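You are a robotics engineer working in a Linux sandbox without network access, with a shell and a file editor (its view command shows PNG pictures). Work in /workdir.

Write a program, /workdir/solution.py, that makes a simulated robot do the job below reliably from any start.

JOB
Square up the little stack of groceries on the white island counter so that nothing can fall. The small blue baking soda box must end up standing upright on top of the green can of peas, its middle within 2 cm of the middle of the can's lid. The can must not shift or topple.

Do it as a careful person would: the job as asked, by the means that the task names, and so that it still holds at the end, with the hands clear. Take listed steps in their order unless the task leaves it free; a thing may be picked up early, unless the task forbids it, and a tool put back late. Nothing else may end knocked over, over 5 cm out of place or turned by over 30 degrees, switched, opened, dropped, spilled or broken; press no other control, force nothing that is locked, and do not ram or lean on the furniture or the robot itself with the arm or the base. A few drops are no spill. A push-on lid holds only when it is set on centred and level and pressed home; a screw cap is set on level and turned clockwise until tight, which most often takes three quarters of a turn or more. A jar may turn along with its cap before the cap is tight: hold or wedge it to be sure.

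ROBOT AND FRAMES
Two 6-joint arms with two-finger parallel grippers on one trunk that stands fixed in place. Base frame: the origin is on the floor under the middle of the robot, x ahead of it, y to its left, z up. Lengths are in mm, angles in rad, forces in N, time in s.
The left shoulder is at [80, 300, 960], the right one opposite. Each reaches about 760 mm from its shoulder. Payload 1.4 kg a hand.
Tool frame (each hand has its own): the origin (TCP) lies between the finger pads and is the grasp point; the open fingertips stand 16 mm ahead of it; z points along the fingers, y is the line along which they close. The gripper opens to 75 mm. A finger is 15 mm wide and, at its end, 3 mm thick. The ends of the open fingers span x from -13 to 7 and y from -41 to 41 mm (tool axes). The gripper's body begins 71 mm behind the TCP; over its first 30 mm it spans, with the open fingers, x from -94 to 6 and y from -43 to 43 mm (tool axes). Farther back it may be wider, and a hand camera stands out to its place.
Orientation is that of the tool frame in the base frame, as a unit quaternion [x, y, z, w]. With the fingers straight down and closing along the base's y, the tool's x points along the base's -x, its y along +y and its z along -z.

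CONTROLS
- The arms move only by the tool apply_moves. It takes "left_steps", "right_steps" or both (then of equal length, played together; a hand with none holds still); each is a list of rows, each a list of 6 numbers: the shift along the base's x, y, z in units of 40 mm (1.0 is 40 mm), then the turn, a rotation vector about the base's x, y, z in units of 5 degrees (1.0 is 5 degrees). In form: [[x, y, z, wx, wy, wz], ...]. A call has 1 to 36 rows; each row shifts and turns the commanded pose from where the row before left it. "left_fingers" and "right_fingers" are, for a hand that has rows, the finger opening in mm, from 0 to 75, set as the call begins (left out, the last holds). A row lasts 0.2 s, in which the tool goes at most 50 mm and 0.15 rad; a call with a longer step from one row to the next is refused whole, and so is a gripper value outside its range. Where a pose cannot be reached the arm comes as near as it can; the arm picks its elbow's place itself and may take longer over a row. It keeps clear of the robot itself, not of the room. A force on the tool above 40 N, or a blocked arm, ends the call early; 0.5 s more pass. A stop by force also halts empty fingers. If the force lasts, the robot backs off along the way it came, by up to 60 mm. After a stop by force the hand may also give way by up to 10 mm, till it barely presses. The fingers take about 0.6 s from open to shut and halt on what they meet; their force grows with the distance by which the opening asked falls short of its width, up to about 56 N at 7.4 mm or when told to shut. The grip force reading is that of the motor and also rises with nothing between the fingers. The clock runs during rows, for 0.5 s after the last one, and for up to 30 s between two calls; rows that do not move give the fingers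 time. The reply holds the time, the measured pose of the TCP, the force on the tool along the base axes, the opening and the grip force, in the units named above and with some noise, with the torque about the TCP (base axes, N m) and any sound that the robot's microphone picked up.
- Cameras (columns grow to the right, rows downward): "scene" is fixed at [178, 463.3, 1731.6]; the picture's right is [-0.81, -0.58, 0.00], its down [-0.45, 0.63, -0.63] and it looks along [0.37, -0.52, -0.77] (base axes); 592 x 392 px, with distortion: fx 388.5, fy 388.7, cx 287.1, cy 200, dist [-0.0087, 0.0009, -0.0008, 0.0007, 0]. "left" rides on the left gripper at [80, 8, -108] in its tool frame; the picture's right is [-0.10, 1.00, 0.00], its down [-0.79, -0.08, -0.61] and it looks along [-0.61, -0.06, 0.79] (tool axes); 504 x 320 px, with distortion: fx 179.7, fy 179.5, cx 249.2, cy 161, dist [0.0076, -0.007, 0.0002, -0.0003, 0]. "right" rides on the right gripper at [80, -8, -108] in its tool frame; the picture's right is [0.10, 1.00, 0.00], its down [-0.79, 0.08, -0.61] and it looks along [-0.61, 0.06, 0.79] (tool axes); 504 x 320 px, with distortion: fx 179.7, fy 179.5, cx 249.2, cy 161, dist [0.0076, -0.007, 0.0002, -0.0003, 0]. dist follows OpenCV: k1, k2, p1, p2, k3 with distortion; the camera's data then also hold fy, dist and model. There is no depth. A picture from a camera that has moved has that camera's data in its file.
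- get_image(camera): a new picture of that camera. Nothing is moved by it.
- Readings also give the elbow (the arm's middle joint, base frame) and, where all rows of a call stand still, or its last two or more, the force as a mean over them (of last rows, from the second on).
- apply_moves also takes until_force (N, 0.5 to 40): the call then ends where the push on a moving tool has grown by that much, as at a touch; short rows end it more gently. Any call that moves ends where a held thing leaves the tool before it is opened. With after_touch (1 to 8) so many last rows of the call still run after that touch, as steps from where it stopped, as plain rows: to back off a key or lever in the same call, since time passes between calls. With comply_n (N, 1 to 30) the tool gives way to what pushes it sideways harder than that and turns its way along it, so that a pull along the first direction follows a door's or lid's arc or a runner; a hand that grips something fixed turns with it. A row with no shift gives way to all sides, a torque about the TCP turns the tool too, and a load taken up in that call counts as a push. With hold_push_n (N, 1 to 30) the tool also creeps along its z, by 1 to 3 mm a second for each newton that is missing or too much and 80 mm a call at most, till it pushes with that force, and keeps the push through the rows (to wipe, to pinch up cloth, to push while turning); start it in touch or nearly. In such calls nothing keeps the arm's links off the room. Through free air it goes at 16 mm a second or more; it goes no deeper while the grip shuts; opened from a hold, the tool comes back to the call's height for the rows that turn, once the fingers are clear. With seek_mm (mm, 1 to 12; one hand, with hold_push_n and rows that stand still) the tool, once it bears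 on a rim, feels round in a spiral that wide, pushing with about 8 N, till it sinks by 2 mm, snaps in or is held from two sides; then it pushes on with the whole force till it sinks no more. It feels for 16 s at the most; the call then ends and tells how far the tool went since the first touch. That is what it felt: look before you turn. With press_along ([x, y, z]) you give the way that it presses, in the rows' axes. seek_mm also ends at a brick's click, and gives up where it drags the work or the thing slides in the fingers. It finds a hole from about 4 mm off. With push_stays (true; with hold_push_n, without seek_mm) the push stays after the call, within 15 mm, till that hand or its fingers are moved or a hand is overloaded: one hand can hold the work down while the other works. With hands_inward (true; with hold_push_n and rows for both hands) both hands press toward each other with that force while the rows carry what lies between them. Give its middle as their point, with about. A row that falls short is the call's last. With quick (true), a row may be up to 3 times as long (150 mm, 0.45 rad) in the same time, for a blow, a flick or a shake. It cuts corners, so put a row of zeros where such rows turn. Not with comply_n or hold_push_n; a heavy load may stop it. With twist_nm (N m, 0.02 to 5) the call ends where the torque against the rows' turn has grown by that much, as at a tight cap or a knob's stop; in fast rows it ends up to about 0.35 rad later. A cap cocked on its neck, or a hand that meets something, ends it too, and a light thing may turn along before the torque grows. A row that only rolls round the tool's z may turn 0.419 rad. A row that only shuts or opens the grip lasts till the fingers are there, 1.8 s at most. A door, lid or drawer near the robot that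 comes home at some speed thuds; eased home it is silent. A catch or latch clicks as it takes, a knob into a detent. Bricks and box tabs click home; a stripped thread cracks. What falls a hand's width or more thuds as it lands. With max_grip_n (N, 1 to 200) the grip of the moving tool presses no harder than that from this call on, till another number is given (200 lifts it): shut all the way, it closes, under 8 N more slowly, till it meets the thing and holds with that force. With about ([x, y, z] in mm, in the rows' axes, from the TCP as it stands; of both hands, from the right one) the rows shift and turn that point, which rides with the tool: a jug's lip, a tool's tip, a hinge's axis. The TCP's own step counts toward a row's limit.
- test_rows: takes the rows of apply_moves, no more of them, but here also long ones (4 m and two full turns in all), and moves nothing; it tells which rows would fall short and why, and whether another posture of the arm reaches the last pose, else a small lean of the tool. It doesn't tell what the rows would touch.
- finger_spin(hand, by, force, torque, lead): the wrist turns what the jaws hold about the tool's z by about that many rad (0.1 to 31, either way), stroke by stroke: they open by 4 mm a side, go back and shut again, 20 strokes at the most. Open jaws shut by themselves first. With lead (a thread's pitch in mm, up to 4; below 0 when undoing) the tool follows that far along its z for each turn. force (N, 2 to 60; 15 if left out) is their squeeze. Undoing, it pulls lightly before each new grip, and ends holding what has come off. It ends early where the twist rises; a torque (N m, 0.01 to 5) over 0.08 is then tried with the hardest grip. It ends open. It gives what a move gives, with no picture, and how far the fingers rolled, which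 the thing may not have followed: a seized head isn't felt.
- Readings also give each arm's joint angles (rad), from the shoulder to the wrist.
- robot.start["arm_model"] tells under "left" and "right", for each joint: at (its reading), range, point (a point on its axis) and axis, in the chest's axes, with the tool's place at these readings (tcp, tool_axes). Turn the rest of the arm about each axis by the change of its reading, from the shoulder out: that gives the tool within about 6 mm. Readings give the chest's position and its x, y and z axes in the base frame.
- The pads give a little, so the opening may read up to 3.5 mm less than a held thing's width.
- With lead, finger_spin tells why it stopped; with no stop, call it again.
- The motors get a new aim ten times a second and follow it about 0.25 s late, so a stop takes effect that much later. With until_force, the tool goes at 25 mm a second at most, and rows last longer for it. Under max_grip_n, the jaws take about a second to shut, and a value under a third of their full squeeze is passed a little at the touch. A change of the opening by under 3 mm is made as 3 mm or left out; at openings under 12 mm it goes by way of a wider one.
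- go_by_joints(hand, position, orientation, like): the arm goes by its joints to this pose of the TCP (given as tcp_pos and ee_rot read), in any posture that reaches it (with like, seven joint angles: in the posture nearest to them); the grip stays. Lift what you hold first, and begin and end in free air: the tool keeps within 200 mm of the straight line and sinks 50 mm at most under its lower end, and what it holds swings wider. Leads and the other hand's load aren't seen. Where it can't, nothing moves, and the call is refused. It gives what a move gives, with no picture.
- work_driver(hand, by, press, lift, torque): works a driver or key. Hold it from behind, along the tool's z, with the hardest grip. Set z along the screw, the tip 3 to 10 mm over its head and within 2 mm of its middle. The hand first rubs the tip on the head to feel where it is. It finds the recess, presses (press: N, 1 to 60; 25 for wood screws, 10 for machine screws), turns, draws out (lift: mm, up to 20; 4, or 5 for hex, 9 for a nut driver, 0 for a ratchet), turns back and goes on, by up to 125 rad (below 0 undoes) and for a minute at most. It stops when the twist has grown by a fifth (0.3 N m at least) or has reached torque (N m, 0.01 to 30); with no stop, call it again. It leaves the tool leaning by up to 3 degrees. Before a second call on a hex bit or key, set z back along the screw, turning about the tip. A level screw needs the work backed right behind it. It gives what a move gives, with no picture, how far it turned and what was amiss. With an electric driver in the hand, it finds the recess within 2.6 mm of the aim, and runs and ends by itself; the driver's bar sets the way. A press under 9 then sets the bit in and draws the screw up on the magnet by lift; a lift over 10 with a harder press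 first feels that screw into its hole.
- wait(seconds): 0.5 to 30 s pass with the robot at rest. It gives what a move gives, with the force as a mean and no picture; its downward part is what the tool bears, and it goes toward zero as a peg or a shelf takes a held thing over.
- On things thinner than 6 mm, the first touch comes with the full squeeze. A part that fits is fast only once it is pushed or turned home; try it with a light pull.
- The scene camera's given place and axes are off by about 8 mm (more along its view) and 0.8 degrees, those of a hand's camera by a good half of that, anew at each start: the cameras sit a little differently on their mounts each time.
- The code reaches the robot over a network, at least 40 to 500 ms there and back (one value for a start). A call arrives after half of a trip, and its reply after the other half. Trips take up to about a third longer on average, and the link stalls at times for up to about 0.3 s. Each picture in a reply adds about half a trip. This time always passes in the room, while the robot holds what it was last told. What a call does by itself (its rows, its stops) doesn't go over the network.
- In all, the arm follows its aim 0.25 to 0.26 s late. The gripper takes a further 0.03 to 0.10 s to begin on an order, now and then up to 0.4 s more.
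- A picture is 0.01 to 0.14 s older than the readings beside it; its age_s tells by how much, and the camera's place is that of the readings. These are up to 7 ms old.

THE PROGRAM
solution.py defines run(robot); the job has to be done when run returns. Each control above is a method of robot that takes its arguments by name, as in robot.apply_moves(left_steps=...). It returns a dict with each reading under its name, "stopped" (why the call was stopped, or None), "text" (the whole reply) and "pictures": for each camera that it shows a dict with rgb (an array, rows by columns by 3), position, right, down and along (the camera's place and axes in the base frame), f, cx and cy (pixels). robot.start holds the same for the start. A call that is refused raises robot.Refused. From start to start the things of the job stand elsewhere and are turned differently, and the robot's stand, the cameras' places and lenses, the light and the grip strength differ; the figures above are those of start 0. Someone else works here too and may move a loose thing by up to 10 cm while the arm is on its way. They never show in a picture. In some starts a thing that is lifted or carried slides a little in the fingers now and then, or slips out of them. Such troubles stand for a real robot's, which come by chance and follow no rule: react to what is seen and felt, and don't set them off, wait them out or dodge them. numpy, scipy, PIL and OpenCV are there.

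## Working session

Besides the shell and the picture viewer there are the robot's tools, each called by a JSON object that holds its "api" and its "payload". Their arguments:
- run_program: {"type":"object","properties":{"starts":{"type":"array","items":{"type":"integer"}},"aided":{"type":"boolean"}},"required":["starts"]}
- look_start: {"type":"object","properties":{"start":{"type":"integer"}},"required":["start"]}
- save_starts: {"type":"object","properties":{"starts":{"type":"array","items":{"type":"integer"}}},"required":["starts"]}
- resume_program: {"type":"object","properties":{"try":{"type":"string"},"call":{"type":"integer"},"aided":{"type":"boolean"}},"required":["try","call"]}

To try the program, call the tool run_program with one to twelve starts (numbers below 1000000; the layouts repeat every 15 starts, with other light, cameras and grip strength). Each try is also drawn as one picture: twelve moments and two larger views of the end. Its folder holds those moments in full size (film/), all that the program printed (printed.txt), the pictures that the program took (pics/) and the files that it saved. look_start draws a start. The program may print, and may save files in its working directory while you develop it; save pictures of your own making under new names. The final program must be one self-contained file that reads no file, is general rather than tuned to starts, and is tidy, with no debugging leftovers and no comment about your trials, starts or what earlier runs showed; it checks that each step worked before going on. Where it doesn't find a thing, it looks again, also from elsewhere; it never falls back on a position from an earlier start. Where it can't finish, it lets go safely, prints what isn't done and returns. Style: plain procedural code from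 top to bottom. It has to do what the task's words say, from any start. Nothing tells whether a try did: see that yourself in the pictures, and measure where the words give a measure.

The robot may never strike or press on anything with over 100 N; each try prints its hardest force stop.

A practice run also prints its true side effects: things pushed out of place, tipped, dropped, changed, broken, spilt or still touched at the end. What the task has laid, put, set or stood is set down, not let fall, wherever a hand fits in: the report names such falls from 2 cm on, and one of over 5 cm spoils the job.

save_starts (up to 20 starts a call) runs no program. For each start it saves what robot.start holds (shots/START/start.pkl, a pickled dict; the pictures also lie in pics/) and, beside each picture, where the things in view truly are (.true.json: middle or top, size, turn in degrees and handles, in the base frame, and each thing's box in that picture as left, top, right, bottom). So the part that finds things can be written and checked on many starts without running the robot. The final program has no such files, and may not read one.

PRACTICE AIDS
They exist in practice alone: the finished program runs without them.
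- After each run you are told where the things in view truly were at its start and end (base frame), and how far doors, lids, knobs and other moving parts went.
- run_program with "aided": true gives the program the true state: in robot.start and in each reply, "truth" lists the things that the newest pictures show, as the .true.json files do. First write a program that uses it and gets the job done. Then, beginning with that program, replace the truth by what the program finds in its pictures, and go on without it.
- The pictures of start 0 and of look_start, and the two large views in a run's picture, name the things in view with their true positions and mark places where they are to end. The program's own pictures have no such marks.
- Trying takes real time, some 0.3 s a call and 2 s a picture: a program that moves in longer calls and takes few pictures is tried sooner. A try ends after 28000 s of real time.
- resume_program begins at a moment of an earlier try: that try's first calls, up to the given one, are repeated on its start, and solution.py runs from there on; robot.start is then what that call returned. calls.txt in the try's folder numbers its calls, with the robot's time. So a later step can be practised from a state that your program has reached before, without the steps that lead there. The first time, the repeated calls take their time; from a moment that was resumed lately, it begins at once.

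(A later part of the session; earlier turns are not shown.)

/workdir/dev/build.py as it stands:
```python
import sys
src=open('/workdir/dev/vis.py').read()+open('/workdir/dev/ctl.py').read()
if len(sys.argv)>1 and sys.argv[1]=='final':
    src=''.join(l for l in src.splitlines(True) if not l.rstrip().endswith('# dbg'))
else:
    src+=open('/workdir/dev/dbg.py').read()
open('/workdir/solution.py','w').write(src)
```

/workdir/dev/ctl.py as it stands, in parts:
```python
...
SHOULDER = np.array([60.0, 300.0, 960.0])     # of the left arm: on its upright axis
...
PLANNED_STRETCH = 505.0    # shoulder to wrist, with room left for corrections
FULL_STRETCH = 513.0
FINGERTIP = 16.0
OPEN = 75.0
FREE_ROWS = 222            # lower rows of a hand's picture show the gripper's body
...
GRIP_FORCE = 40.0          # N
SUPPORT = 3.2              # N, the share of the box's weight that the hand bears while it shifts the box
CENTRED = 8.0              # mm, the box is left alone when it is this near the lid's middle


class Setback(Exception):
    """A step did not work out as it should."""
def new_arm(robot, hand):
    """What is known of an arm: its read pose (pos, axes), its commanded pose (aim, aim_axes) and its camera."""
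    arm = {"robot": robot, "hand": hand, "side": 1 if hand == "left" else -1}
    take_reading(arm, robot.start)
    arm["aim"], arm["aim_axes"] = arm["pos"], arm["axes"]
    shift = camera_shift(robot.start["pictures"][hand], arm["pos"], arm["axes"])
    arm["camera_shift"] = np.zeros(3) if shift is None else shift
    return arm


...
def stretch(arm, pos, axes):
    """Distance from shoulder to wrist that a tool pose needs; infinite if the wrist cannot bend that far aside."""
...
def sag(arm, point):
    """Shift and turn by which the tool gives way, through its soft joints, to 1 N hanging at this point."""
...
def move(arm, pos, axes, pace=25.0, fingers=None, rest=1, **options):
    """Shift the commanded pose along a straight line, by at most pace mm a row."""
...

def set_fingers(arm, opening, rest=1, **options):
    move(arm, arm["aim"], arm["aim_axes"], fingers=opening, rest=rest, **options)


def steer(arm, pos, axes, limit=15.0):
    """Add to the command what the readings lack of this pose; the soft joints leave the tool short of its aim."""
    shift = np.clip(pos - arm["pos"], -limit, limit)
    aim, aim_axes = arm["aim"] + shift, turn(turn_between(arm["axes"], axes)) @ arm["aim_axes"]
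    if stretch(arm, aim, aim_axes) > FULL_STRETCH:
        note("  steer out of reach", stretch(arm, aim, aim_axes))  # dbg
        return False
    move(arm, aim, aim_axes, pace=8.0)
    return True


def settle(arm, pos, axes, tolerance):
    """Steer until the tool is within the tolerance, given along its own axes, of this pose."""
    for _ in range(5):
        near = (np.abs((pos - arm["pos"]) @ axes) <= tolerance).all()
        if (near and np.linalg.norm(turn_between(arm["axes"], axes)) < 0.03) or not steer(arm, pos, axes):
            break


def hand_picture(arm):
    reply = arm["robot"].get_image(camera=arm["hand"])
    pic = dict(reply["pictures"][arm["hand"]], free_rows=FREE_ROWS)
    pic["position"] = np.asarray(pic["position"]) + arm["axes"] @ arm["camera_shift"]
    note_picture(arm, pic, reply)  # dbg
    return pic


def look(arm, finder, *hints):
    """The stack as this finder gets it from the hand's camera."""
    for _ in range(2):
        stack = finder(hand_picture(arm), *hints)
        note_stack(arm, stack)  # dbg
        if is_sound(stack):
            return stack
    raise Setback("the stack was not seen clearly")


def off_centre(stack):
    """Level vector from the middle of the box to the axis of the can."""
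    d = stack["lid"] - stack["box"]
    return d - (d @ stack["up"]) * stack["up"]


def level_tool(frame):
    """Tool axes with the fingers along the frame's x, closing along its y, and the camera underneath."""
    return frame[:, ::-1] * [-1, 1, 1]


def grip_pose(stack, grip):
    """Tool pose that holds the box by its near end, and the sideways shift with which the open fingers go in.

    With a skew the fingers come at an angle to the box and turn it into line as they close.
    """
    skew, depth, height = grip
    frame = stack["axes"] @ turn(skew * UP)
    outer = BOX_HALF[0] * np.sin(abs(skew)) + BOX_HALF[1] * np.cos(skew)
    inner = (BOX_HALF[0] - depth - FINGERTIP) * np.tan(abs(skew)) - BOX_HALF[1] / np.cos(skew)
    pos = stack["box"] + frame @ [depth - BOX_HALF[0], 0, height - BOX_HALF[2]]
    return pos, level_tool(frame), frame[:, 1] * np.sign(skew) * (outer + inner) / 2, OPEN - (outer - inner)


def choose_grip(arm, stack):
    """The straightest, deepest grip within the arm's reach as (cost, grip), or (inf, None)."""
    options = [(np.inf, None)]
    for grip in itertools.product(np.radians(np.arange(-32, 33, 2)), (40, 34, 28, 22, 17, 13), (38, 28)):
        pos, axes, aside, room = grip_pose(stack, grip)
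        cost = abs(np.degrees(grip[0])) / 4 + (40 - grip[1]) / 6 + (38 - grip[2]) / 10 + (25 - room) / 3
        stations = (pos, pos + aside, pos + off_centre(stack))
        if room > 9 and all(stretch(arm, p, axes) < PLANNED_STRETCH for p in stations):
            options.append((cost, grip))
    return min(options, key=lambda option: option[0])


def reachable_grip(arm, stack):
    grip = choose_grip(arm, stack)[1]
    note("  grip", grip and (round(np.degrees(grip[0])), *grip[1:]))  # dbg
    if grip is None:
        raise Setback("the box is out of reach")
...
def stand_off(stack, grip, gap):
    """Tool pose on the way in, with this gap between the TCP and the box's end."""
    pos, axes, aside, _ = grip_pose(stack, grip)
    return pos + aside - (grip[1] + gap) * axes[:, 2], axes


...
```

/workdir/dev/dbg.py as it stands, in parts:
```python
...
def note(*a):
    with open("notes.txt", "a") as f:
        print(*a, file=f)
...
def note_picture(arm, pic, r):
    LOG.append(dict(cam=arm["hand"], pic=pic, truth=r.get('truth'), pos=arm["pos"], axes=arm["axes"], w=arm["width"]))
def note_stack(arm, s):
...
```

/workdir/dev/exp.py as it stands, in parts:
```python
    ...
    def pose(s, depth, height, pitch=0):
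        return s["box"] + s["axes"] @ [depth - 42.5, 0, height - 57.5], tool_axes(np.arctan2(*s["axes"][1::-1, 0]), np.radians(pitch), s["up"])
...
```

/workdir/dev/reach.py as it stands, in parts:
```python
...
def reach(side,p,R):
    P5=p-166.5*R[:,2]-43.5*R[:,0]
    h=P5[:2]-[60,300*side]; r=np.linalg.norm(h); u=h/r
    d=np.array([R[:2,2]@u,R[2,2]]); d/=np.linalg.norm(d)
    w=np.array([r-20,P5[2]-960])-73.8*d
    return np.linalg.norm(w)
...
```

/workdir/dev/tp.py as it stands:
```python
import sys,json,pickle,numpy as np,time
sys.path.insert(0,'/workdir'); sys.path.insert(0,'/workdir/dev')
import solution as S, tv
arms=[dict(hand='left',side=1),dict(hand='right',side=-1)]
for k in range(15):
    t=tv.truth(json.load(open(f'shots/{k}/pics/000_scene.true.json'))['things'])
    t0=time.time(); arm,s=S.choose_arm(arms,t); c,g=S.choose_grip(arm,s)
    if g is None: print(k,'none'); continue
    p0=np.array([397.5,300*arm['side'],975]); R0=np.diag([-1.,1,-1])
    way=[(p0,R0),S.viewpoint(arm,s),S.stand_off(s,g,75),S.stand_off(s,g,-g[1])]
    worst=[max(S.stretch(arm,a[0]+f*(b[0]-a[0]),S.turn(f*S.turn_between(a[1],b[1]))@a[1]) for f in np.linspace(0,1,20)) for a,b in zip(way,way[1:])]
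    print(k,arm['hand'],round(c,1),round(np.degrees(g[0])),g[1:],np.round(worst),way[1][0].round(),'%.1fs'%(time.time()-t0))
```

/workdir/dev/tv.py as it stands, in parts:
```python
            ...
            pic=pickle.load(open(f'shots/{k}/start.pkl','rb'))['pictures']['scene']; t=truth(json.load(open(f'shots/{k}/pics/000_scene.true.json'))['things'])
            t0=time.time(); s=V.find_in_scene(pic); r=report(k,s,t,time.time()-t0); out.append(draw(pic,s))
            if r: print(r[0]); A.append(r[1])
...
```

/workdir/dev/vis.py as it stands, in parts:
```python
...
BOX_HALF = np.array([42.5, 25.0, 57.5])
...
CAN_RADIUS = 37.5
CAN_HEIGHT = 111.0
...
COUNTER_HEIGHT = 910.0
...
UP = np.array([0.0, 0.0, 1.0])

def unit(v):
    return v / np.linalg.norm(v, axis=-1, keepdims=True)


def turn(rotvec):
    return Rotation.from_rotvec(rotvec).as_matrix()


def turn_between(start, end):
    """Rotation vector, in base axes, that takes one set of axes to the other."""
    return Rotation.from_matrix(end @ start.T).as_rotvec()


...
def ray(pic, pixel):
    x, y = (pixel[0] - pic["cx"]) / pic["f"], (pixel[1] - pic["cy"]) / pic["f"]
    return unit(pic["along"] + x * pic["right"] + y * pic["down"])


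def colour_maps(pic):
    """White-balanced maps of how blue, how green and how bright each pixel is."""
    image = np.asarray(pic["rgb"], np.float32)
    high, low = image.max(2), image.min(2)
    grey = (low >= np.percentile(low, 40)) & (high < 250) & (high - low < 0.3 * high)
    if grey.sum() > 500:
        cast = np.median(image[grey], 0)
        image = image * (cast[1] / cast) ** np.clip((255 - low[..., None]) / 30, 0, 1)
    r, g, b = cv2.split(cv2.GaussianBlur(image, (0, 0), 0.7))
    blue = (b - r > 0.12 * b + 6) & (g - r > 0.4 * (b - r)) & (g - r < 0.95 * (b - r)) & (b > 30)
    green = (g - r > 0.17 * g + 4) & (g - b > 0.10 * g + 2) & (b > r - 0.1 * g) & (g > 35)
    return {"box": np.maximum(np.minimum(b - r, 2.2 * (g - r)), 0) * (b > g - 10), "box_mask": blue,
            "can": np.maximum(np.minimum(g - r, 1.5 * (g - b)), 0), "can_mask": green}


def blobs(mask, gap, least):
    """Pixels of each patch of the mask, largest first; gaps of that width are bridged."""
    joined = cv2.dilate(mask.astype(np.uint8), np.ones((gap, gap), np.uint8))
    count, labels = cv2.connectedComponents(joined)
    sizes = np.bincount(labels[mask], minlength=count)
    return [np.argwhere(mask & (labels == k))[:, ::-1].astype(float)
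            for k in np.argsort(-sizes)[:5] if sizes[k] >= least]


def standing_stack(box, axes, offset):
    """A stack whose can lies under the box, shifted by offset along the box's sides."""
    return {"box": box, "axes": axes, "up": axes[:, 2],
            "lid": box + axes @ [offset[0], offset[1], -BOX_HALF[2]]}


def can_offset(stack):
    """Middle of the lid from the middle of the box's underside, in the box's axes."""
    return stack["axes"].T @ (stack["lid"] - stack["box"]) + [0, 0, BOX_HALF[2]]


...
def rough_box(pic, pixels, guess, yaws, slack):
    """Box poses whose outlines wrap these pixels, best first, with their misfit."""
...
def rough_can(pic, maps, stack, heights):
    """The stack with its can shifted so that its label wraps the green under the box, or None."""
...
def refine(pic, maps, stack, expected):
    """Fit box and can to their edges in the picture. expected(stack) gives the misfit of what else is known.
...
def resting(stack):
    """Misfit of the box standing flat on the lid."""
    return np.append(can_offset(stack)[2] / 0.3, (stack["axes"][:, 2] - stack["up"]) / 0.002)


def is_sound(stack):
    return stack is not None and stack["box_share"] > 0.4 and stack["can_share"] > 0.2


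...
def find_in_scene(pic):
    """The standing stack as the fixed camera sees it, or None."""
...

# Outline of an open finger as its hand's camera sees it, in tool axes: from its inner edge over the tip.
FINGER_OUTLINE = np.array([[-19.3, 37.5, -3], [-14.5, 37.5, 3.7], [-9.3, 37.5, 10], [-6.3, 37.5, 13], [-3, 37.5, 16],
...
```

```bash
cd /workdir; python - <<'E'
s=open('dev/vis.py').read()
s=s.replace('''    """White-balanced maps of how blue, how green and how bright each pixel is."""''','''    """Maps of how blue (box) and how green (can) each pixel is, with masks from strict to lenient for glare."""''')
a=s.index('    blue = (b - r > 0.12'); b=s.index('def blobs')
s=s[:a]+'''    strengths = {"box": np.maximum(np.minimum(b - r, 2.2 * (g - r)), 0) * (b > g - 10),
                 "can": np.maximum(np.minimum(g - r, 1.5 * (g - b)), 0)}
    return [dict(strengths,
                 box_mask=(b - r > strict * 0.12 * b + 6) & (g - r > 0.4 * (b - r)) & (g - r < 0.95 * (b - r)) & (b > 30),
                 can_mask=(g - r > strict * 0.17 * g + 4) & (g - b > strict * 0.10 * g + 2) & (b > r - 0.1 * g) & (g > 35))
            for strict in (1.0, 0.55, 0.25)]


'''+s[b:]
a=s.index('def is_sound'); b=s.index('# Outline of an open finger')
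s=s[:a]+'''def off_centre(stack):
    """Level vector from the middle of the box to the axis of the can."""
    d = stack["lid"] - stack["box"]
    return d - (d @ stack["up"]) * stack["up"]


def best_fit(fits, least_share):
    """The best of the fits that show a box standing on a can with enough of both outlines found, or None."""
    note_fits(fits)  # dbg
    sound = [s for s in fits if s["box_share"] > least_share and s["can_share"] > 0.4 * least_share
             and np.linalg.norm(off_centre(s)) < CAN_RADIUS + 5]
    return max(sound, key=lambda s: s["score"], default=None)


def find_from_afar(pic, height_error, tilt_error):
    """The standing stack, wherever on the counter it is, in a picture taken from above; or None."""
    height = COUNTER_HEIGHT + CAN_HEIGHT + BOX_HALF[2]

    def expected(s):
        return np.concatenate([resting(s), (s["up"] - UP) / tilt_error, [(s["box"][2] - height) / height_error]])

    fits = []
    for maps in colour_maps(pic):
        for pixels in blobs(maps["box_mask"], 3, 120):
            sight = ray(pic, pixels.mean(0))
            if sight[2] > -0.1:
                continue
            middle = pic["position"] + sight * (height - pic["position"][2]) / sight[2]
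            poses = rough_box(pic, pixels, standing_stack(middle, np.eye(3), (0, 0)), np.radians([0, 45, 90, 135]),
                              [200, 200, height_error / 3, 100])
            tried = []
            for cost, box, axes in poses:
                if cost > 2 * poses[0][0] + 5 or any(abs(axes[:, 0] @ other) > 0.99 for other in tried):
                    continue
                tried.append(axes[:, 0])
                stack = rough_can(pic, maps, standing_stack(box, axes, (0, 0)), [0])
                if stack is not None:
                    fits.append(refine(pic, maps, stack, expected))
    return best_fit(fits, 0.35)


def find_from_hand(pic, guess):
    """The standing stack in a hand camera's picture that shows the whole box, or None."""
    def expected(s):
        return np.concatenate([resting(s), (s["up"] - guess["up"]) / 0.05, (s["box"] - guess["box"]) / 50,
                               (s["axes"][:, 0] - guess["axes"][:, 0]) / 0.1])

    fits = []
    for maps in colour_maps(pic):
        fits.append(refine(pic, maps, guess, expected))
        for pixels in blobs(maps["box_mask"], 5, 150)[:2]:
            _, box, axes = rough_box(pic, pixels, guess, [0.0], [100, 100, 30, 0.03])[0]
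            stack = rough_can(pic, maps, standing_stack(box, axes, (0, 0)), [-8, -4, 0, 4, 8])
            if stack is None:
                continue
            for yaw in (0, -0.08, 0.08):
                start = standing_stack(box, turn(yaw * guess["up"]) @ axes, can_offset(stack))
                fits.append(refine(pic, maps, start, expected))
    return best_fit(fits, 0.5)


def follow(pic, guess, held):
    """The stack near where it is expected, in a view too close to show all of the box; or None."""
    def expected(s):
        near = [(s["box"] - guess["box"]) / 8, (s["lid"] - guess["lid"]) / 8,
                turn_between(guess["axes"], s["axes"]) / 0.05, (s["up"] - guess["up"]) / 0.02]
        return np.concatenate(near if held else near + [resting(s)])

    return best_fit([refine(pic, maps, guess, expected) for maps in colour_maps(pic)], 0.45)


'''+s[b:]
s=s.replace('''def unit(v):''','''def note_fits(fits): pass  # dbg
def unit(v):''')
open('dev/vis.py','w').write(s)

s=open('dev/ctl.py').read()
s=s[:s.index('def set_fingers')]+'''def set_fingers(arm, opening, rest=1, **options):
    move(arm, arm["aim"], arm["aim_axes"], fingers=opening, rest=rest, **options)


def settle(arm, pos, tolerance):
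    """Correct the command until the TCP is near pos: the joints' friction leaves the tool short of its aim.

    The tolerance is given along the tool's axes.
    """
    for _ in range(5):
        error = (pos - arm["pos"]) @ arm["axes"]
        if np.abs(error).max() > 30:
            raise Setback("the hand did not get to its place")
        aim = arm["aim"] + arm["axes"] @ (error * (np.abs(error) > tolerance))
        if (np.abs(error) <= tolerance).all() or stretch(arm, aim, arm["aim_axes"]) > FULL_STRETCH:
            break
        move(arm, aim, arm["aim_axes"], pace=8.0)


def hand_picture(arm):
    reply = arm["robot"].get_image(camera=arm["hand"])
    pic = dict(reply["pictures"][arm["hand"]], free_rows=FREE_ROWS)
    pic["position"] = np.asarray(pic["position"]) + arm["axes"] @ arm["camera_shift"]
    note_picture(arm, pic, reply)  # dbg
    return pic


def look(arm, finder, *hints):
    """The stack as this finder gets it from the hand's camera."""
    for _ in range(2):
        stack = finder(hand_picture(arm), *hints)
        note_stack(arm, stack)  # dbg
        if stack is not None:
            return stack
    raise Setback("the stack was not seen clearly")


def look_again(arm, stack):
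    """A closer look at a stack that should not have moved."""
    seen = look(arm, find_from_hand, stack)
    if np.linalg.norm(seen["box"] - stack["box"]) > 25:
        raise Setback("the stack is not where it was")
    return seen


def tool_axes(frame, pitch):
    """Fingers along the frame's x, pitched down by this angle, closing along its y, with the camera underneath."""
    return (frame @ turn([0, pitch, 0]))[:, ::-1] * [-1, 1, 1]


def grip_span(skew, hook):
    """Width that the box's end takes up between fingers that come at this angle and pass its corner by hook."""
    return (2 * BOX_HALF[1] + hook * np.sin(abs(skew))) / np.cos(skew)


def corner_lead(skew):
    """How far short of the box's middle lies the corner that the outer finger has to pass."""
    return BOX_HALF[0] * np.cos(skew) - BOX_HALF[1] * np.sin(abs(skew))


def grip_pose(stack, grip, gap=None):
    """Tool pose with the open fingers round the box's near end or, with a gap, their tips that far short of it.

    A grip is (skew, hook, pitch). Where the arm cannot reach in line with the box, the fingers come in skew
    and turn the box into line as they close; pitching them up gains some more reach.
    """
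    skew, hook, pitch = grip
    frame = stack["axes"] @ turn(skew * UP)
    corner = BOX_HALF[0] * np.sin(abs(skew)) + BOX_HALF[1] * np.cos(skew)
    tips = hook - corner_lead(skew) if gap is None else -BOX_HALF[0] - gap
    offset = [tips - FINGERTIP, np.sign(skew) * (corner - grip_span(skew, hook) / 2), GRIP_HEIGHT - BOX_HALF[2]]
    return stack["box"] + frame @ offset, tool_axes(frame, pitch)


def choose_grip(arm, stack):
    """The straightest and deepest grip within the arm's reach as (cost, grip), or (inf, None)."""
    options = [(np.inf, None)]
    for grip in itertools.product(np.radians(np.arange(-34, 35, 2)), (54, 46, 38, 32, 26, 21, 16, 12), (0, -0.08, -0.16)):
        skew, hook, pitch = grip
        room = OPEN - grip_span(skew, hook)
        if room < 8:
            continue
        pos, axes = grip_pose(stack, grip)
        centred = stack["box"] + off_centre(stack) + (pos - stack["box"]) @ axes[:, ::2] @ axes[:, ::2].T
        if max(stretch(arm, pos, axes), stretch(arm, centred, axes)) < PLANNED_STRETCH:
            options.append((15 * abs(skew) + 120 / hook + 100 / room - 12 * pitch, grip))
    return min(options, key=lambda option: option[0])


def reachable_grip(arm, stack):
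    grip = choose_grip(arm, stack)[1]
    note("  grip", grip and (round(np.degrees(grip[0])), *grip[1:]))  # dbg
    if grip is None:
        raise Setback("the box is out of reach")
    return grip


def bearing(arm, point):
    """Direction of a point from the arm's shoulder, about the upright."""
    x, y, _ = point - SHOULDER * [1, arm["side"], 1]
    return np.arctan2(y, x)


def choose_arm(arms, stack):
    """The arm with the best grip, and the stack with the box's long axis pointing away from that arm."""
    ends = [dict(stack, axes=stack["axes"] * [way, way, 1]) for way in (1, -1)]
    options = [(arm, end) for arm in arms for end in ends
               if end["axes"][:, 0] @ turn(bearing(arm, end["box"]) * UP)[:, 0] >= 0]
    return min(options, key=lambda option: choose_grip(*option)[0])


def viewpoint(arm, stack, swing):
    """A pose well short of the box's end from which the hand's camera sees the whole stack."""
    easy = bearing(arm, stack["box"])
    yaw = np.arctan2(stack["axes"][1, 0], stack["axes"][0, 0])
    frame = turn((easy + np.clip(yaw - easy + swing, -0.6, 0.6)) * UP)
    return stack["box"] + frame @ [-190, 0, 15], tool_axes(frame, 0.26)


def go_out(arm, pos, axes):
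    """Move to a pose in free air, and keep it for the way back."""
    if not arm["way_back"]:
        arm["way_back"].append((arm["home"][0] + 90 * UP, arm["home"][1]))
        move(arm, *arm["way_back"][0])
    arm["way_back"][1:] = [(pos, axes)]
    move(arm, pos, axes)


def find_stack(robot, arms):
    """The stack as the fixed camera sees it or, failing that, as a raised hand sees it."""
    for _ in range(2):
        reply = robot.get_image(camera="scene")
        stack = find_from_afar(reply["pictures"]["scene"], 7.0, 0.008)
        note_scene(reply, stack)  # dbg
        if stack is not None:
            return stack
    for arm, yaw in itertools.product(arms, (-0.7, -0.2)):
        go_out(arm, np.array([430.0, 250.0 * arm["side"], 1230.0]), tool_axes(turn(yaw * arm["side"] * UP), 0.9))
        stack = find_from_afar(hand_picture(arm), 25.0, 0.05)
        note_stack(arm, stack)  # dbg
        withdraw(arm)
        if stack is not None:
            return stack
    raise Setback("the box was not found standing on the can")


def line_up(arm, stack, swing):
    """Bring the hand in front of the box's end, looking at every stage, and give the stack as the hand sees it."""
    go_out(arm, *viewpoint(arm, stack, swing))
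    stack = look(arm, find_from_hand, stack)
    skew, hook, _ = reachable_grip(arm, stack)
    arm["near"] = True
    move(arm, *grip_pose(stack, (skew, hook, 0), 60), pace=20.0)
    return look_again(arm, stack)


def reach_round_box(arm, stack):
    """Slide the open fingers round the box's end."""
    pos, axes = grip_pose(stack, reachable_grip(arm, stack), 25)
    move(arm, pos, axes, pace=15.0)
    settle(arm, pos, (12, 3, 8))
    stack = look_again(arm, stack)
    grip = reachable_grip(arm, stack)
    pos, axes = grip_pose(stack, grip, 15)
    move(arm, pos, axes, pace=8.0)
    settle(arm, pos, (12, 2, 8))
    pos, axes = grip_pose(stack, grip)
    move(arm, arm["aim"] + (pos - arm["pos"]) @ axes[:, 2] * axes[:, 2], axes, pace=8.0)
    stack = look(arm, follow, stack, False)
    settle(arm, grip_pose(stack, grip)[0], (14, 2.5, 3))
    return stack, grip


def close_on_box(arm, stack, grip):
    """Shut the fingers on the box. The hand leans toward the can, so that the box is not nudged off it."""
    skew, hook, _ = grip
    up = stack["up"]
    left = unit(arm["axes"][:, 1] - (arm["axes"][:, 1] @ up) * up)
    ahead = np.cross(left, up)
    creep = BOX_HALF[0] - corner_lead(skew)
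    lean = np.clip(off_centre(stack) @ left, -1.5 - creep / 2, 1.5 + creep / 2)
    aim = arm["aim"] + ((stack["box"] - arm["pos"]) @ left + lean) * left
    if stretch(arm, aim, arm["aim_axes"]) > FULL_STRETCH:
        aim = arm["aim"]
    move(arm, aim, arm["aim_axes"], pace=3.0, fingers=min(OPEN, grip_span(skew, hook) + 10))
    set_fingers(arm, 0, rest=6, max_grip_n=GRIP_FORCE)
    check_hold(arm)
    box = stack["box"] + (arm["pos"] - stack["box"]) @ left * left + 0.7 * creep * ahead
    return look(arm, follow, dict(stack, box=box, axes=np.column_stack([ahead, left, up])), False)


def check_hold(arm):
    if abs(arm["width"] - 2 * BOX_HALF[1]) > 7:
        raise Setback("the box is not held squarely in the fingers")


def look_at_held(arm, stack, pos, axes):
    """Look again at a box that has moved with the tool since the tool was at this pose."""
    rotation = arm["axes"] @ axes.T
    guess = dict(stack, box=arm["pos"] + rotation @ (stack["box"] - pos), axes=rotation @ stack["axes"])
    return look(arm, follow, guess, True)


def centre_box(arm, stack):
    """Bear most of the box's weight, so that it cannot drag the can along, and ease it to the middle of the lid."""
    pos, axes = arm["pos"], arm["axes"]
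    height, level = pos[2], axes
    shift, rotvec = sag(arm, stack["box"])
    move(arm, pos - SUPPORT * shift, turn(-SUPPORT * rotvec) @ axes, pace=8.0)
    for _ in range(6):
        check_hold(arm)
        if arm["pos"][2] > height + 15:
            raise Setback("the box slid in the fingers")
        stack = look_at_held(arm, stack, pos, axes)
        pos, axes = arm["pos"], arm["axes"]
        aim = arm["aim"] + off_centre(stack)
        if np.linalg.norm(off_centre(stack)) < 3 or stretch(arm, aim, arm["aim_axes"]) > FULL_STRETCH:
            break
        move(arm, aim, arm["aim_axes"], pace=4.0)
    move(arm, np.append(arm["pos"][:2], height), level, pace=6.0)
    return stack


def let_go(arm):
    """Leave all of the box's weight to the can, open the fingers and draw them straight back."""
    for _ in range(3):
        if arm["width"] > OPEN - 3 or np.linalg.norm(arm["aim"] - arm["pos"]) < 8:
            break
        move(arm, arm["pos"], arm["axes"], pace=6.0)
    if arm["width"] < OPEN - 3:
        set_fingers(arm, max(arm["width"], 2 * BOX_HALF[1]) + 5 if arm["width"] < 65 else OPEN)
        set_fingers(arm, OPEN)
    back = unit(arm["axes"][:, 2] * [1, 1, 0])
    move(arm, arm["aim"] - 105 * back + 6 * UP, arm["aim_axes"], pace=10.0)
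    arm["near"] = False


def withdraw(arm):
    """Let go of whatever is held and take the hand back the way it came."""
    if arm["near"]:
        let_go(arm)
    while arm["way_back"]:
        move(arm, *arm["way_back"][-1])
        arm["way_back"].pop()


def square_up(arm, stack, swing):
    """Centre the box on the can; gives how far off the middle it is seen to stand afterwards."""
    stack = line_up(arm, stack, swing)
    for _ in range(3):
        if np.linalg.norm(off_centre(stack)) <= CENTRED:
            break
        arm["near"] = True
        stack, grip = reach_round_box(arm, stack)
        stack = close_on_box(arm, stack, grip)
        stack = centre_box(arm, stack)
        let_go(arm)
        stack = look_again(arm, standing_stack(stack["box"], stack["axes"], can_offset(stack)))
    return np.linalg.norm(off_centre(stack))


def run(robot):
    arms = [new_arm(robot, "left"), new_arm(robot, "right")]
    for swing in (0.0, 0.3, -0.3, 0.0, 0.5):
        try:
            for arm in arms:
                withdraw(arm)
            arm, stack = choose_arm(arms, find_stack(robot, arms))
            distance = square_up(arm, stack, swing)
            withdraw(arm)
            if distance <= GOOD_ENOUGH:
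                print("Done: the box stands on the can, %.0f mm from the middle of its lid." % distance)
                return
            trouble = "the box stands %.0f mm from the middle of the lid" % distance
        except (Setback, robot.Refused) as setback:
            trouble = setback
        print("Setback: %s." % trouble)
        note("SETBACK", trouble)  # dbg
    try:
        for arm in arms:
            withdraw(arm)
    except (Setback, robot.Refused) as setback:
        print("The hand could not be drawn back: %s." % setback)
    print("Not done: the box was not seen to stand centred on the can.")
'''
s=s.replace('''    arm["aim"], arm["aim_axes"] = arm["pos"], arm["axes"]
    shift = camera_shift''','''    arm["aim"], arm["aim_axes"] = arm["home"] = arm["pos"], arm["axes"]
    shift = camera_shift''')
s=s.replace('''"side": 1 if hand == "left" else -1}''','''"side": 1 if hand == "left" else -1, "way_back": [], "near": False}''')
s=s.replace('''CENTRED = 8.0              # mm, the box is left alone when it is this near the lid's middle
''','''GRIP_HEIGHT = 38.0         # mm over the lid
CENTRED = 8.0              # mm, the box is left alone when it is this near the lid's middle
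GOOD_ENOUGH = 14.0         # mm, the job's 20 mm less what the camera may be out by
''')
open('dev/ctl.py','w').write(s)

s=open('dev/dbg.py').read()
s+='''def note_scene(r, s):
    with open("log.pkl", "ab") as f:
        pickle.dump(dict(cam="scene", pic=r["pictures"]["scene"], stack=s, truth=r.get("truth"), who="scene"), f)
    note('scene', None if s is None else (s["box"], 'yaw %.0f' % np.degrees(np.arctan2(*s["axes"][1::-1, 0])), off_centre(s)[:2], '%.2f %.2f' % (s["box_share"], s["can_share"])))
def note_fits(fits):
    b = max(fits, key=lambda s: s["score"], default=None)
    if b is None or b["box_share"] < 0.55 or b["can_share"] < 0.25: note('  WEAK', b and '%.2f %.2f' % (b["box_share"], b["can_share"]))
'''
open('dev/dbg.py','w').write(s)
s=open('dev/tp.py').read()
s=s.replace("S.viewpoint(arm,s),S.stand_off(s,g,75),S.stand_off(s,g,-g[1])","S.viewpoint(arm,s,0),S.grip_pose(s,(g[0],g[1],0),60),S.grip_pose(s,g)")
open('dev/tp.py','w').write(s)
s=open('dev/tv.py').read()
s=s.replace("V.find_in_scene(pic)","V.find_from_afar(pic,7.0,0.008)")
open('dev/tv.py','w').write(s)
E
python dev/build.py; python dev/tp.py; python dev/tv.py s | tail -22; python dev/tv.py h | tail -2
```

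```text
0 left 6.2 0 (54, 0) [442. 369. 468.] [ 539.   96. 1094.] 0.1s
1 left 8.7 0 (32, -0.08) [476. 476. 504.] [ 594.   57. 1094.] 0.1s
2 left 6.2 0 (54, 0) [442. 423. 464.] [ 555.  170. 1094.] 0.1s
3 right 6.2 0 (54, 0) [442. 359. 459.] [ 512.  -63. 1094.] 0.1s
4 left 6.2 0 (54, 0) [442. 331. 421.] [ 489.  106. 1094.] 0.1s
5 left 6.2 0 (54, 0) [442. 446. 499.] [ 452.  -68. 1094.] 0.1s
6 right 6.2 0 (54, 0) [442. 407. 497.] [ 576. -103. 1094.] 0.1s
7 right 6.2 0 (54, 0) [442. 394. 501.] [ 537.  -16. 1094.] 0.1s
8 left 6.2 0 (54, 0) [442. 405. 499.] [ 571.   85. 1094.] 0.1s
9 left 6.2 0 (54, 0) [442. 378. 481.] [ 531.   47. 1094.] 0.1s
10 left 11.0 4 (26, -0.08) [460. 460. 492.] [ 596.  123. 1094.] 0.1s
11 left 19.9 20 (21, -0.16) [480. 480. 505.] [ 634.  163. 1094.] 0.1s
12 left 6.2 0 (54, 0) [442. 346. 422.] [ 510.  153. 1094.] 0.1s
13 left 11.8 8 (32, -0.08) [447. 452. 490.] [ 573.  113. 1094.] 0.1s
14 right 6.2 0 (54, 0) [442. 390. 467.] [ 556. -139. 1094.] 0.1s
0 dpos [15.4  1.2 -2.5] dyaw -0.6 tilt [0.1 0.1] doff [ 2.4 -0.1] share 0.82 0.89 0.3s
1 dpos [ 13.  -10.5  -4.1] dyaw 1.0 tilt [-0.1 -0.2] doff [-0.2  0.8] share 0.94 0.46 0.9s
2 dpos [11.2  4.7 -1.2] dyaw 0.3 tilt [ 0.1 -0.2] doff [-0.7  2.9] share 0.73 0.33 0.5s
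3 dpos [-0.8  8.5 -2.2] dyaw -1.5 tilt [ 0.2 -0.1] doff [2.1 3.4] share 0.61 0.81 0.4s
4 dpos [ 7.6 -9.5 -7.4] dyaw -2.6 tilt [0.1 0.1] doff [-0.6 -0.9] share 0.83 0.78 0.6s
5 dpos [15.5 16.6 -3.7] dyaw 1.4 tilt [ 0.  -0.2] doff [ 2.5 -0.2] share 0.86 0.63 0.4s
6 dpos [ 3.5 18.9 -6.2] dyaw 2.3 tilt [ 0.  -0.2] doff [-2.9  2.5] share 0.81 0.59 0.3s
7 dpos [ -2.1   0.2 -11.3] dyaw -1.3 tilt [ 0.2 -0.2] doff [-1.  -0.6] share 0.91 0.45 0.8s
8 dpos [ 5.9 21.8  0.5] dyaw -2.4 tilt [0.  0.1] doff [-4.2  1.1] share 0.89 0.49 0.4s
9 dpos [-4.6 12.2 -4.1] dyaw -0.1 tilt [-0.1 -0.2] doff [2.8 0.2] share 0.91 0.67 0.5s
10 dpos [-4.9  1.4 -3.4] dyaw -0.3 tilt [-0. -0.] doff [-0.8  0.1] share 0.68 0.90 0.4s
11 dpos [-3.5  2.4 -5.4] dyaw 4.6 tilt [-0.  -0.2] doff [-2.2  1.5] share 0.84 0.79 0.5s
12 dpos [15.4 10.8 -3.5] dyaw -2.1 tilt [-0.1  0. ] doff [-1.  -0.7] share 0.92 0.63 0.4s
13 dpos [ -2.2  -3.2 -18.9] dyaw 0.8 tilt [ 0. -0.] doff [-1.3 -0.2] share 0.72 0.84 0.5s
14 dpos [-4.2 12.5 -5.6] dyaw 3.0 tilt [ 0.1 -0.1] doff [5.2 0.3] share 0.53 0.85 0.5s
15 dpos [-12.1 -18.5   2. ] dyaw -7.1 tilt [ 0.1 -0. ] doff [1.7 3.4] share 0.74 0.90 0.3s
16 dpos [24.1 16.5 -3.9] dyaw -5.8 tilt [0.1 0.1] doff [ 0.1 -2.5] share 0.67 0.49 0.7s
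17 dpos [ 6.7  1.3 -2.1] dyaw 0.1 tilt [-0.   0.1] doff [ 4.4 -1.8] share 0.52 0.45 0.6s
18 dpos [-0.5 15.5 -1.5] dyaw -0.7 tilt [-0.  -0.1] doff [1.4 1.7] share 0.79 0.86 0.6s
19 dpos [ -5.4 -14.   -6.9] dyaw -1.7 tilt [-0.  0.] doff [1.5 0.3] share 0.62 0.66 0.5s
mean [ 3.9   4.44 -4.56 -0.63  0.46  0.57  0.77  0.67] 
sd [ 9.22 11.18  4.35  2.65  2.35  1.59  0.13  0.18]
mean [-0.36 -1.62 10.57 -0.64 -0.54  0.44  0.89  0.8 ] 
sd [ 6.87  7.05 13.45  1.34  3.07  1.5   0.03  0.12]
```

{"api": "run_program", "payload": {"starts": [13,16,25,26,22,20], "aided": true}}

```text
start 13: the program crashed; ended at 6 s after 4 calls; force stops 0; side effects: none; picture: runs/011_start13/film.png
truly, at the start (base frame, mm): food box middle [651.0, -60.0, 1078.0], turned -82.0 degrees; food can middle [671.0, -52.0, 965.0], turned -172.0 degrees; odds drawer middle [708.0, -396.0, 765.0], slid to 0.0 (shut 0.0, open 316.0); napkin drawer middle [707.0, 90.0, 765.0], slid to 0.0 (shut 0.0, open 316.0); cookie mold drawer middle [708.0, 581.0, 765.0], slid to 0.0 (shut 0.0, open 316.0)
truly, at the end (base frame, mm): food box middle [651.0, -60.0, 1078.0], turned -82.0 degrees; food can middle [671.0, -52.0, 965.0], turned -172.0 degrees; napkin drawer middle [707.0, 90.0, 765.0], slid to 0.0 (shut 0.0, open 316.0); batter jug middle [883.0, 100.0, 973.0], turned -150.0 degrees; odds drawer middle [708.0, -396.0, 765.0], slid to 0.0 (shut 0.0, open 316.0); waffle iron switch middle [855.0, -130.0, 937.0], turned to -0.0 degrees (shut 0.0, open 44.0)
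truly, parts that move: odds drawer slides from 0 (shut) to 316 (open) mm: 0 at the start, 0 to 0 on the way, 0 at the end; napkin drawer slides from 0 (shut) to 316 (open) mm: 0 at the start, 0 to 0 on the way, 0 at the end; cookie mold drawer slides from 0 (shut) to 316 (open) mm: 0 at the start, 0 to 0 on the way, 0 at the end; waffle iron switch turns from 0 (shut) to 44 (open) degrees: -0 at the start, -0 to -0 on the way, -0 at the end
Traceback (most recent call last):
  File "solution.py", line 755, in run
    distance = square_up(arm, stack, swing)
  File "solution.py", line 735, in square_up
    stack = line_up(arm, stack, swing)
  File "solution.py", line 636, in line_up
    stack = look(arm, find_from_hand, stack)
  File "solution.py", line 518, in look
    note_stack(arm, stack)  # dbg
    ~~~~~~~~~~^^^^^^^^^^^^
  File "solution.py", line 795, in note_stack
    note('  look', 'lid', s["lid"], 'box in tool', (s["box"] - arm["pos"]) @ arm["axes"], 'rot', np.degrees(turn_between(arm["axes"], level_tool(s["axes"])) @ arm["axes"]), 'up', np.degrees(s["up"][:2]),
                                                                                                                                      ^^^^^^^^^^
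NameError: name 'level_tool' is not defined

start 16: the program crashed; ended at 6 s after 4 calls; force stops 0; side effects: none; picture: runs/011_start16/film.png
truly, at the start (base frame, mm): food box middle [662.0, -120.0, 1078.0], turned 111.0 degrees; food can middle [644.0, -132.0, 965.0], turned 21.0 degrees; odds drawer middle [708.0, -446.0, 765.0], slid to 0.0 (shut 0.0, open 316.0); cookie mold drawer middle [708.0, 531.0, 765.0], slid to 0.0 (shut 0.0, open 316.0); napkin drawer middle [707.0, 40.0, 765.0], slid to 0.0 (shut 0.0, open 316.0)
truly, at the end (base frame, mm): food box middle [662.0, -120.0, 1078.0], turned 111.0 degrees; food can middle [644.0, -132.0, 965.0], turned 21.0 degrees; batter jug middle [883.0, 50.0, 973.0], turned -150.0 degrees; napkin drawer middle [707.0, 40.0, 765.0], slid to 0.0 (shut 0.0, open 316.0); odds drawer middle [708.0, -446.0, 765.0], slid to 0.0 (shut 0.0, open 316.0); waffle iron switch middle [855.0, -180.0, 937.0], turned to -0.0 degrees (shut 0.0, open 44.0); nutcracker lever middle [994.0, 220.0, 1114.0], turned to -0.0 degrees (shut 0.0, open 55.0); nutcracker middle [982.0, 220.0, 960.0], turned -90.0 degrees; small tumbler middle [850.0, 420.0, 955.0], turned -90.0 degrees; waffle iron lid middle [987.0, -150.0, 1002.0], turned to -0.0 degrees (shut 0.0, open 102.0)
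truly, parts that move: odds drawer slides from 0 (shut) to 316 (open) mm: 0 at the start, 0 to 0 on the way, 0 at the end; cookie mold drawer slides from 0 (shut) to 316 (open) mm: 0 at the start, 0 to 0 on the way, 0 at the end; napkin drawer slides from 0 (shut) to 316 (open) mm: 0 at the start, 0 to 0 on the way, 0 at the end; waffle iron switch turns from 0 (shut) to 44 (open) degrees: -0 at the start, -0 to -0 on the way, -0 at the end; nutcracker lever turns from 0 (shut) to 55 (open) degrees: -0 at the start, -0 to -0 on the way, -0 at the end; waffle iron lid turns from 0 (shut) to 102 (open) degrees: -0 at the start, -0 to -0 on the way, -0 at the end
Traceback (most recent call last):
  File "solution.py", line 755, in run
    distance = square_up(arm, stack, swing)
  File "solution.py", line 735, in square_up
    stack = line_up(arm, stack, swing)
  File "solution.py", line 636, in line_up
    stack = look(arm, find_from_hand, stack)
  File "solution.py", line 518, in look
    note_stack(arm, stack)  # dbg
    ~~~~~~~~~~^^^^^^^^^^^^
  File "solution.py", line 795, in note_stack
    note('  look', 'lid', s["lid"], 'box in tool', (s["box"] - arm["pos"]) @ arm["axes"], 'rot', np.degrees(turn_between(arm["axes"], level_tool(s["axes"])) @ arm["axes"]), 'up', np.degrees(s["up"][:2]),
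                                                                                                                                      ^^^^^^^^^^
NameError: name 'level_tool' is not defined

start 25: the program crashed; ended at 7 s after 4 calls; force stops 0; side effects: none; picture: runs/011_start25/film.png
truly, at the start (base frame, mm): food box middle [680.0, -47.0, 1078.0], turned -72.0 degrees; food can middle [699.0, -36.0, 965.0], turned -162.0 degrees; cookie mold drawer middle [708.0, 481.0, 765.0], slid to 0.0 (shut 0.0, open 316.0); odds drawer middle [708.0, -496.0, 765.0], slid to 0.0 (shut 0.0, open 316.0); napkin drawer middle [707.0, -10.0, 765.0], slid to 0.0 (shut 0.0, open 316.0)
truly, at the end (base frame, mm): food box middle [680.0, -47.0, 1078.0], turned -72.0 degrees; food can middle [699.0, -36.0, 965.0], turned -162.0 degrees; batter jug middle [883.0, 0.0, 973.0], turned -150.0 degrees; small tumbler middle [850.0, 370.0, 955.0], turned -90.0 degrees; napkin drawer middle [707.0, -10.0, 765.0], slid to 0.0 (shut 0.0, open 316.0); odds drawer middle [708.0, -496.0, 765.0], slid to 0.0 (shut 0.0, open 316.0); nutcracker lever middle [994.0, 170.0, 1114.0], turned to -0.0 degrees (shut 0.0, open 55.0); orange half middle [950.0, 315.0, 928.0], turned -90.0 degrees; nutcracker middle [982.0, 170.0, 960.0], turned -90.0 degrees
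truly, parts that move: cookie mold drawer slides from 0 (shut) to 316 (open) mm: 0 at the start, 0 to 0 on the way, 0 at the end; odds drawer slides from 0 (shut) to 316 (open) mm: 0 at the start, 0 to 0 on the way, 0 at the end; napkin drawer slides from 0 (shut) to 316 (open) mm: 0 at the start, 0 to 0 on the way, 0 at the end; nutcracker lever turns from 0 (shut) to 55 (open) degrees: -0 at the start, -0 to -0 on the way, -0 at the end
Traceback (most recent call last):
  File "solution.py", line 755, in run
    distance = square_up(arm, stack, swing)
  File "solution.py", line 735, in square_up
    stack = line_up(arm, stack, swing)
  File "solution.py", line 636, in line_up
    stack = look(arm, find_from_hand, stack)
  File "solution.py", line 518, in look
    note_stack(arm, stack)  # dbg
    ~~~~~~~~~~^^^^^^^^^^^^
  File "solution.py", line 795, in note_stack
    note('  look', 'lid', s["lid"], 'box in tool', (s["box"] - arm["pos"]) @ arm["axes"], 'rot', np.degrees(turn_between(arm["axes"], level_tool(s["axes"])) @ arm["axes"]), 'up', np.degrees(s["up"][:2]),
                                                                                                                                      ^^^^^^^^^^
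NameError: name 'level_tool' is not defined

start 26: the program crashed; ended at 8 s after 4 calls; force stops 0; side effects: none; picture: runs/011_start26/film.png
truly, at the start (base frame, mm): food box middle [734.0, 1.0, 1078.0], turned 103.0 degrees; food can middle [714.0, -9.0, 965.0], turned 13.0 degrees; odds drawer middle [758.0, -396.0, 765.0], slid to 0.0 (shut 0.0, open 316.0); napkin drawer middle [757.0, 90.0, 765.0], slid to 0.0 (shut 0.0, open 316.0)
truly, at the end (base frame, mm): food box middle [734.0, 1.0, 1078.0], turned 103.0 degrees; food can middle [714.0, -9.0, 965.0], turned 13.0 degrees; batter jug middle [933.0, 100.0, 973.0], turned -150.0 degrees; napkin drawer middle [757.0, 90.0, 765.0], slid to 0.0 (shut 0.0, open 316.0); odds drawer middle [758.0, -396.0, 765.0], slid to 0.0 (shut 0.0, open 316.0); waffle iron switch middle [905.0, -130.0, 937.0], turned to -0.0 degrees (shut 0.0, open 44.0); nutcracker lever middle [1044.0, 270.0, 1114.0], turned to -0.0 degrees (shut 0.0, open 55.0); small tumbler middle [900.0, 470.0, 955.0], turned -90.0 degrees
truly, parts that move: odds drawer slides from 0 (shut) to 316 (open) mm: 0 at the start, 0 to 0 on the way, 0 at the end; napkin drawer slides from 0 (shut) to 316 (open) mm: 0 at the start, 0 to 0 on the way, 0 at the end; waffle iron switch turns from 0 (shut) to 44 (open) degrees: -0 at the start, -0 to -0 on the way, -0 at the end; nutcracker lever turns from 0 (shut) to 55 (open) degrees: -0 at the start, -0 to -0 on the way, -0 at the end
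Traceback (most recent call last):
  File "solution.py", line 755, in run
    distance = square_up(arm, stack, swing)
  File "solution.py", line 735, in square_up
    stack = line_up(arm, stack, swing)
  File "solution.py", line 636, in line_up
    stack = look(arm, find_from_hand, stack)
  File "solution.py", line 518, in look
    note_stack(arm, stack)  # dbg
    ~~~~~~~~~~^^^^^^^^^^^^
  File "solution.py", line 795, in note_stack
    note('  look', 'lid', s["lid"], 'box in tool', (s["box"] - arm["pos"]) @ arm["axes"], 'rot', np.degrees(turn_between(arm["axes"], level_tool(s["axes"])) @ arm["axes"]), 'up', np.degrees(s["up"][:2]),
                                                                                                                                      ^^^^^^^^^^
NameError: name 'level_tool' is not defined

start 22: the program crashed; ended at 7 s after 4 calls; force stops 0; side effects: none; picture: runs/011_start22/film.png
truly, at the start (base frame, mm): food box middle [700.0, 82.0, 1078.0], turned 31.0 degrees; food can middle [685.0, 98.0, 965.0], turned -59.0 degrees; odds drawer middle [708.0, -446.0, 765.0], slid to 0.0 (shut 0.0, open 316.0); cookie mold drawer middle [708.0, 531.0, 765.0], slid to 0.0 (shut 0.0, open 316.0); napkin drawer middle [707.0, 40.0, 765.0], slid to 0.0 (shut 0.0, open 316.0)
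truly, at the end (base frame, mm): food box middle [700.0, 82.0, 1078.0], turned 31.0 degrees; food can middle [685.0, 98.0, 965.0], turned -59.0 degrees; waffle iron switch middle [855.0, -180.0, 937.0], turned to -0.0 degrees (shut 0.0, open 44.0); napkin drawer middle [707.0, 40.0, 765.0], slid to 0.0 (shut 0.0, open 316.0); batter jug middle [883.0, 50.0, 973.0], turned -150.0 degrees; cookie mold drawer middle [708.0, 531.0, 765.0], slid to 0.0 (shut 0.0, open 316.0); waffle iron lid middle [987.0, -150.0, 1002.0], turned to -0.0 degrees (shut 0.0, open 102.0)
truly, parts that move: odds drawer slides from 0 (shut) to 316 (open) mm: 0 at the start, 0 to 0 on the way, 0 at the end; cookie mold drawer slides from 0 (shut) to 316 (open) mm: 0 at the start, 0 to 0 on the way, 0 at the end; napkin drawer slides from 0 (shut) to 316 (open) mm: 0 at the start, 0 to 0 on the way, 0 at the end; waffle iron switch turns from 0 (shut) to 44 (open) degrees: -0 at the start, -0 to -0 on the way, -0 at the end; waffle iron lid turns from 0 (shut) to 102 (open) degrees: -0 at the start, -0 to -0 on the way, -0 at the end
Traceback (most recent call last):
  File "solution.py", line 755, in run
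    distance = square_up(arm, stack, swing)
  File "solution.py", line 735, in square_up
    stack = line_up(arm, stack, swing)
  File "solution.py", line 636, in line_up
    stack = look(arm, find_from_hand, stack)
  File "solution.py", line 518, in look
    note_stack(arm, stack)  # dbg
    ~~~~~~~~~~^^^^^^^^^^^^
  File "solution.py", line 795, in note_stack
    note('  look', 'lid', s["lid"], 'box in tool', (s["box"] - arm["pos"]) @ arm["axes"], 'rot', np.degrees(turn_between(arm["axes"], level_tool(s["axes"])) @ arm["axes"]), 'up', np.degrees(s["up"][:2]),
                                                                                                                                      ^^^^^^^^^^
NameError: name 'level_tool' is not defined

start 20: the program crashed; ended at 6 s after 4 calls; force stops 0; side effects: none; picture: runs/011_start20/film.png
truly, at the start (base frame, mm): food box middle [642.0, -59.0, 1078.0], turned 12.0 degrees; food can middle [633.0, -39.0, 965.0], turned -79.0 degrees; odds drawer middle [708.0, -396.0, 765.0], slid to 0.0 (shut 0.0, open 316.0); napkin drawer middle [707.0, 90.0, 765.0], slid to 0.0 (shut 0.0, open 316.0); cookie mold drawer middle [708.0, 581.0, 765.0], slid to 0.0 (shut 0.0, open 316.0)
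truly, at the end (base frame, mm): food box middle [642.0, -59.0, 1078.0], turned 12.0 degrees; food can middle [633.0, -39.0, 965.0], turned -79.0 degrees; napkin drawer middle [707.0, 90.0, 765.0], slid to 0.0 (shut 0.0, open 316.0); waffle iron switch middle [855.0, -130.0, 937.0], turned to -0.0 degrees (shut 0.0, open 44.0); cookie mold drawer middle [708.0, 581.0, 765.0], slid to 0.0 (shut 0.0, open 316.0)
truly, parts that move: odds drawer slides from 0 (shut) to 316 (open) mm: 0 at the start, 0 to 0 on the way, 0 at the end; napkin drawer slides from 0 (shut) to 316 (open) mm: 0 at the start, 0 to 0 on the way, 0 at the end; cookie mold drawer slides from 0 (shut) to 316 (open) mm: 0 at the start, 0 to 0 on the way, 0 at the end; waffle iron switch turns from 0 (shut) to 44 (open) degrees: -0 at the start, -0 to -0 on the way, -0 at the end
Traceback (most recent call last):
  File "solution.py", line 755, in run
    distance = square_up(arm, stack, swing)
  File "solution.py", line 735, in square_up
    stack = line_up(arm, stack, swing)
  File "solution.py", line 636, in line_up
    stack = look(arm, find_from_hand, stack)
  File "solution.py", line 518, in look
    note_stack(arm, stack)  # dbg
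    ~~~~~~~~~~^^^^^^^^^^^^
  File "solution.py", line 795, in note_stack
    note('  look', 'lid', s["lid"], 'box in tool', (s["box"] - arm["pos"]) @ arm["axes"], 'rot', np.degrees(turn_between(arm["axes"], level_tool(s["axes"])) @ arm["axes"]), 'up', np.degrees(s["up"][:2]),
                                                                                                                                      ^^^^^^^^^^
NameError: name 'level_tool' is not defined
```

```bash
cd /workdir; sed -i 's/level_tool(s\["axes"\])/tool_axes(s["axes"], 0)/' dev/dbg.py
cat >> dev/build.py <<'E'
import ast,builtins
tree=ast.parse(src); names=set(dir(builtins))
for n in ast.walk(tree):
    if isinstance(n,ast.Name) and not isinstance(n.ctx,ast.Load): names.add(n.id)
    elif isinstance(n,(ast.FunctionDef,ast.ClassDef)): names.add(n.name)
    elif isinstance(n,ast.arg): names.add(n.arg)
    elif isinstance(n,ast.alias): names.add(n.asname or n.name)
    elif isinstance(n,ast.ExceptHandler) and n.name: names.add(n.name)
used={n.id for n in ast.walk(tree) if isinstance(n,ast.Name) and isinstance(n.ctx,ast.Load)}
top={n.name for n in tree.body if isinstance(n,ast.FunctionDef)}|{t.id for n in tree.body if isinstance(n,ast.Assign) for t in n.targets if isinstance(t,ast.Name)}
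print('undefined:',used-names,'unused:',top-used-{'run'})
E
python dev/build.py
```

```text
undefined: set() unused: set()
```

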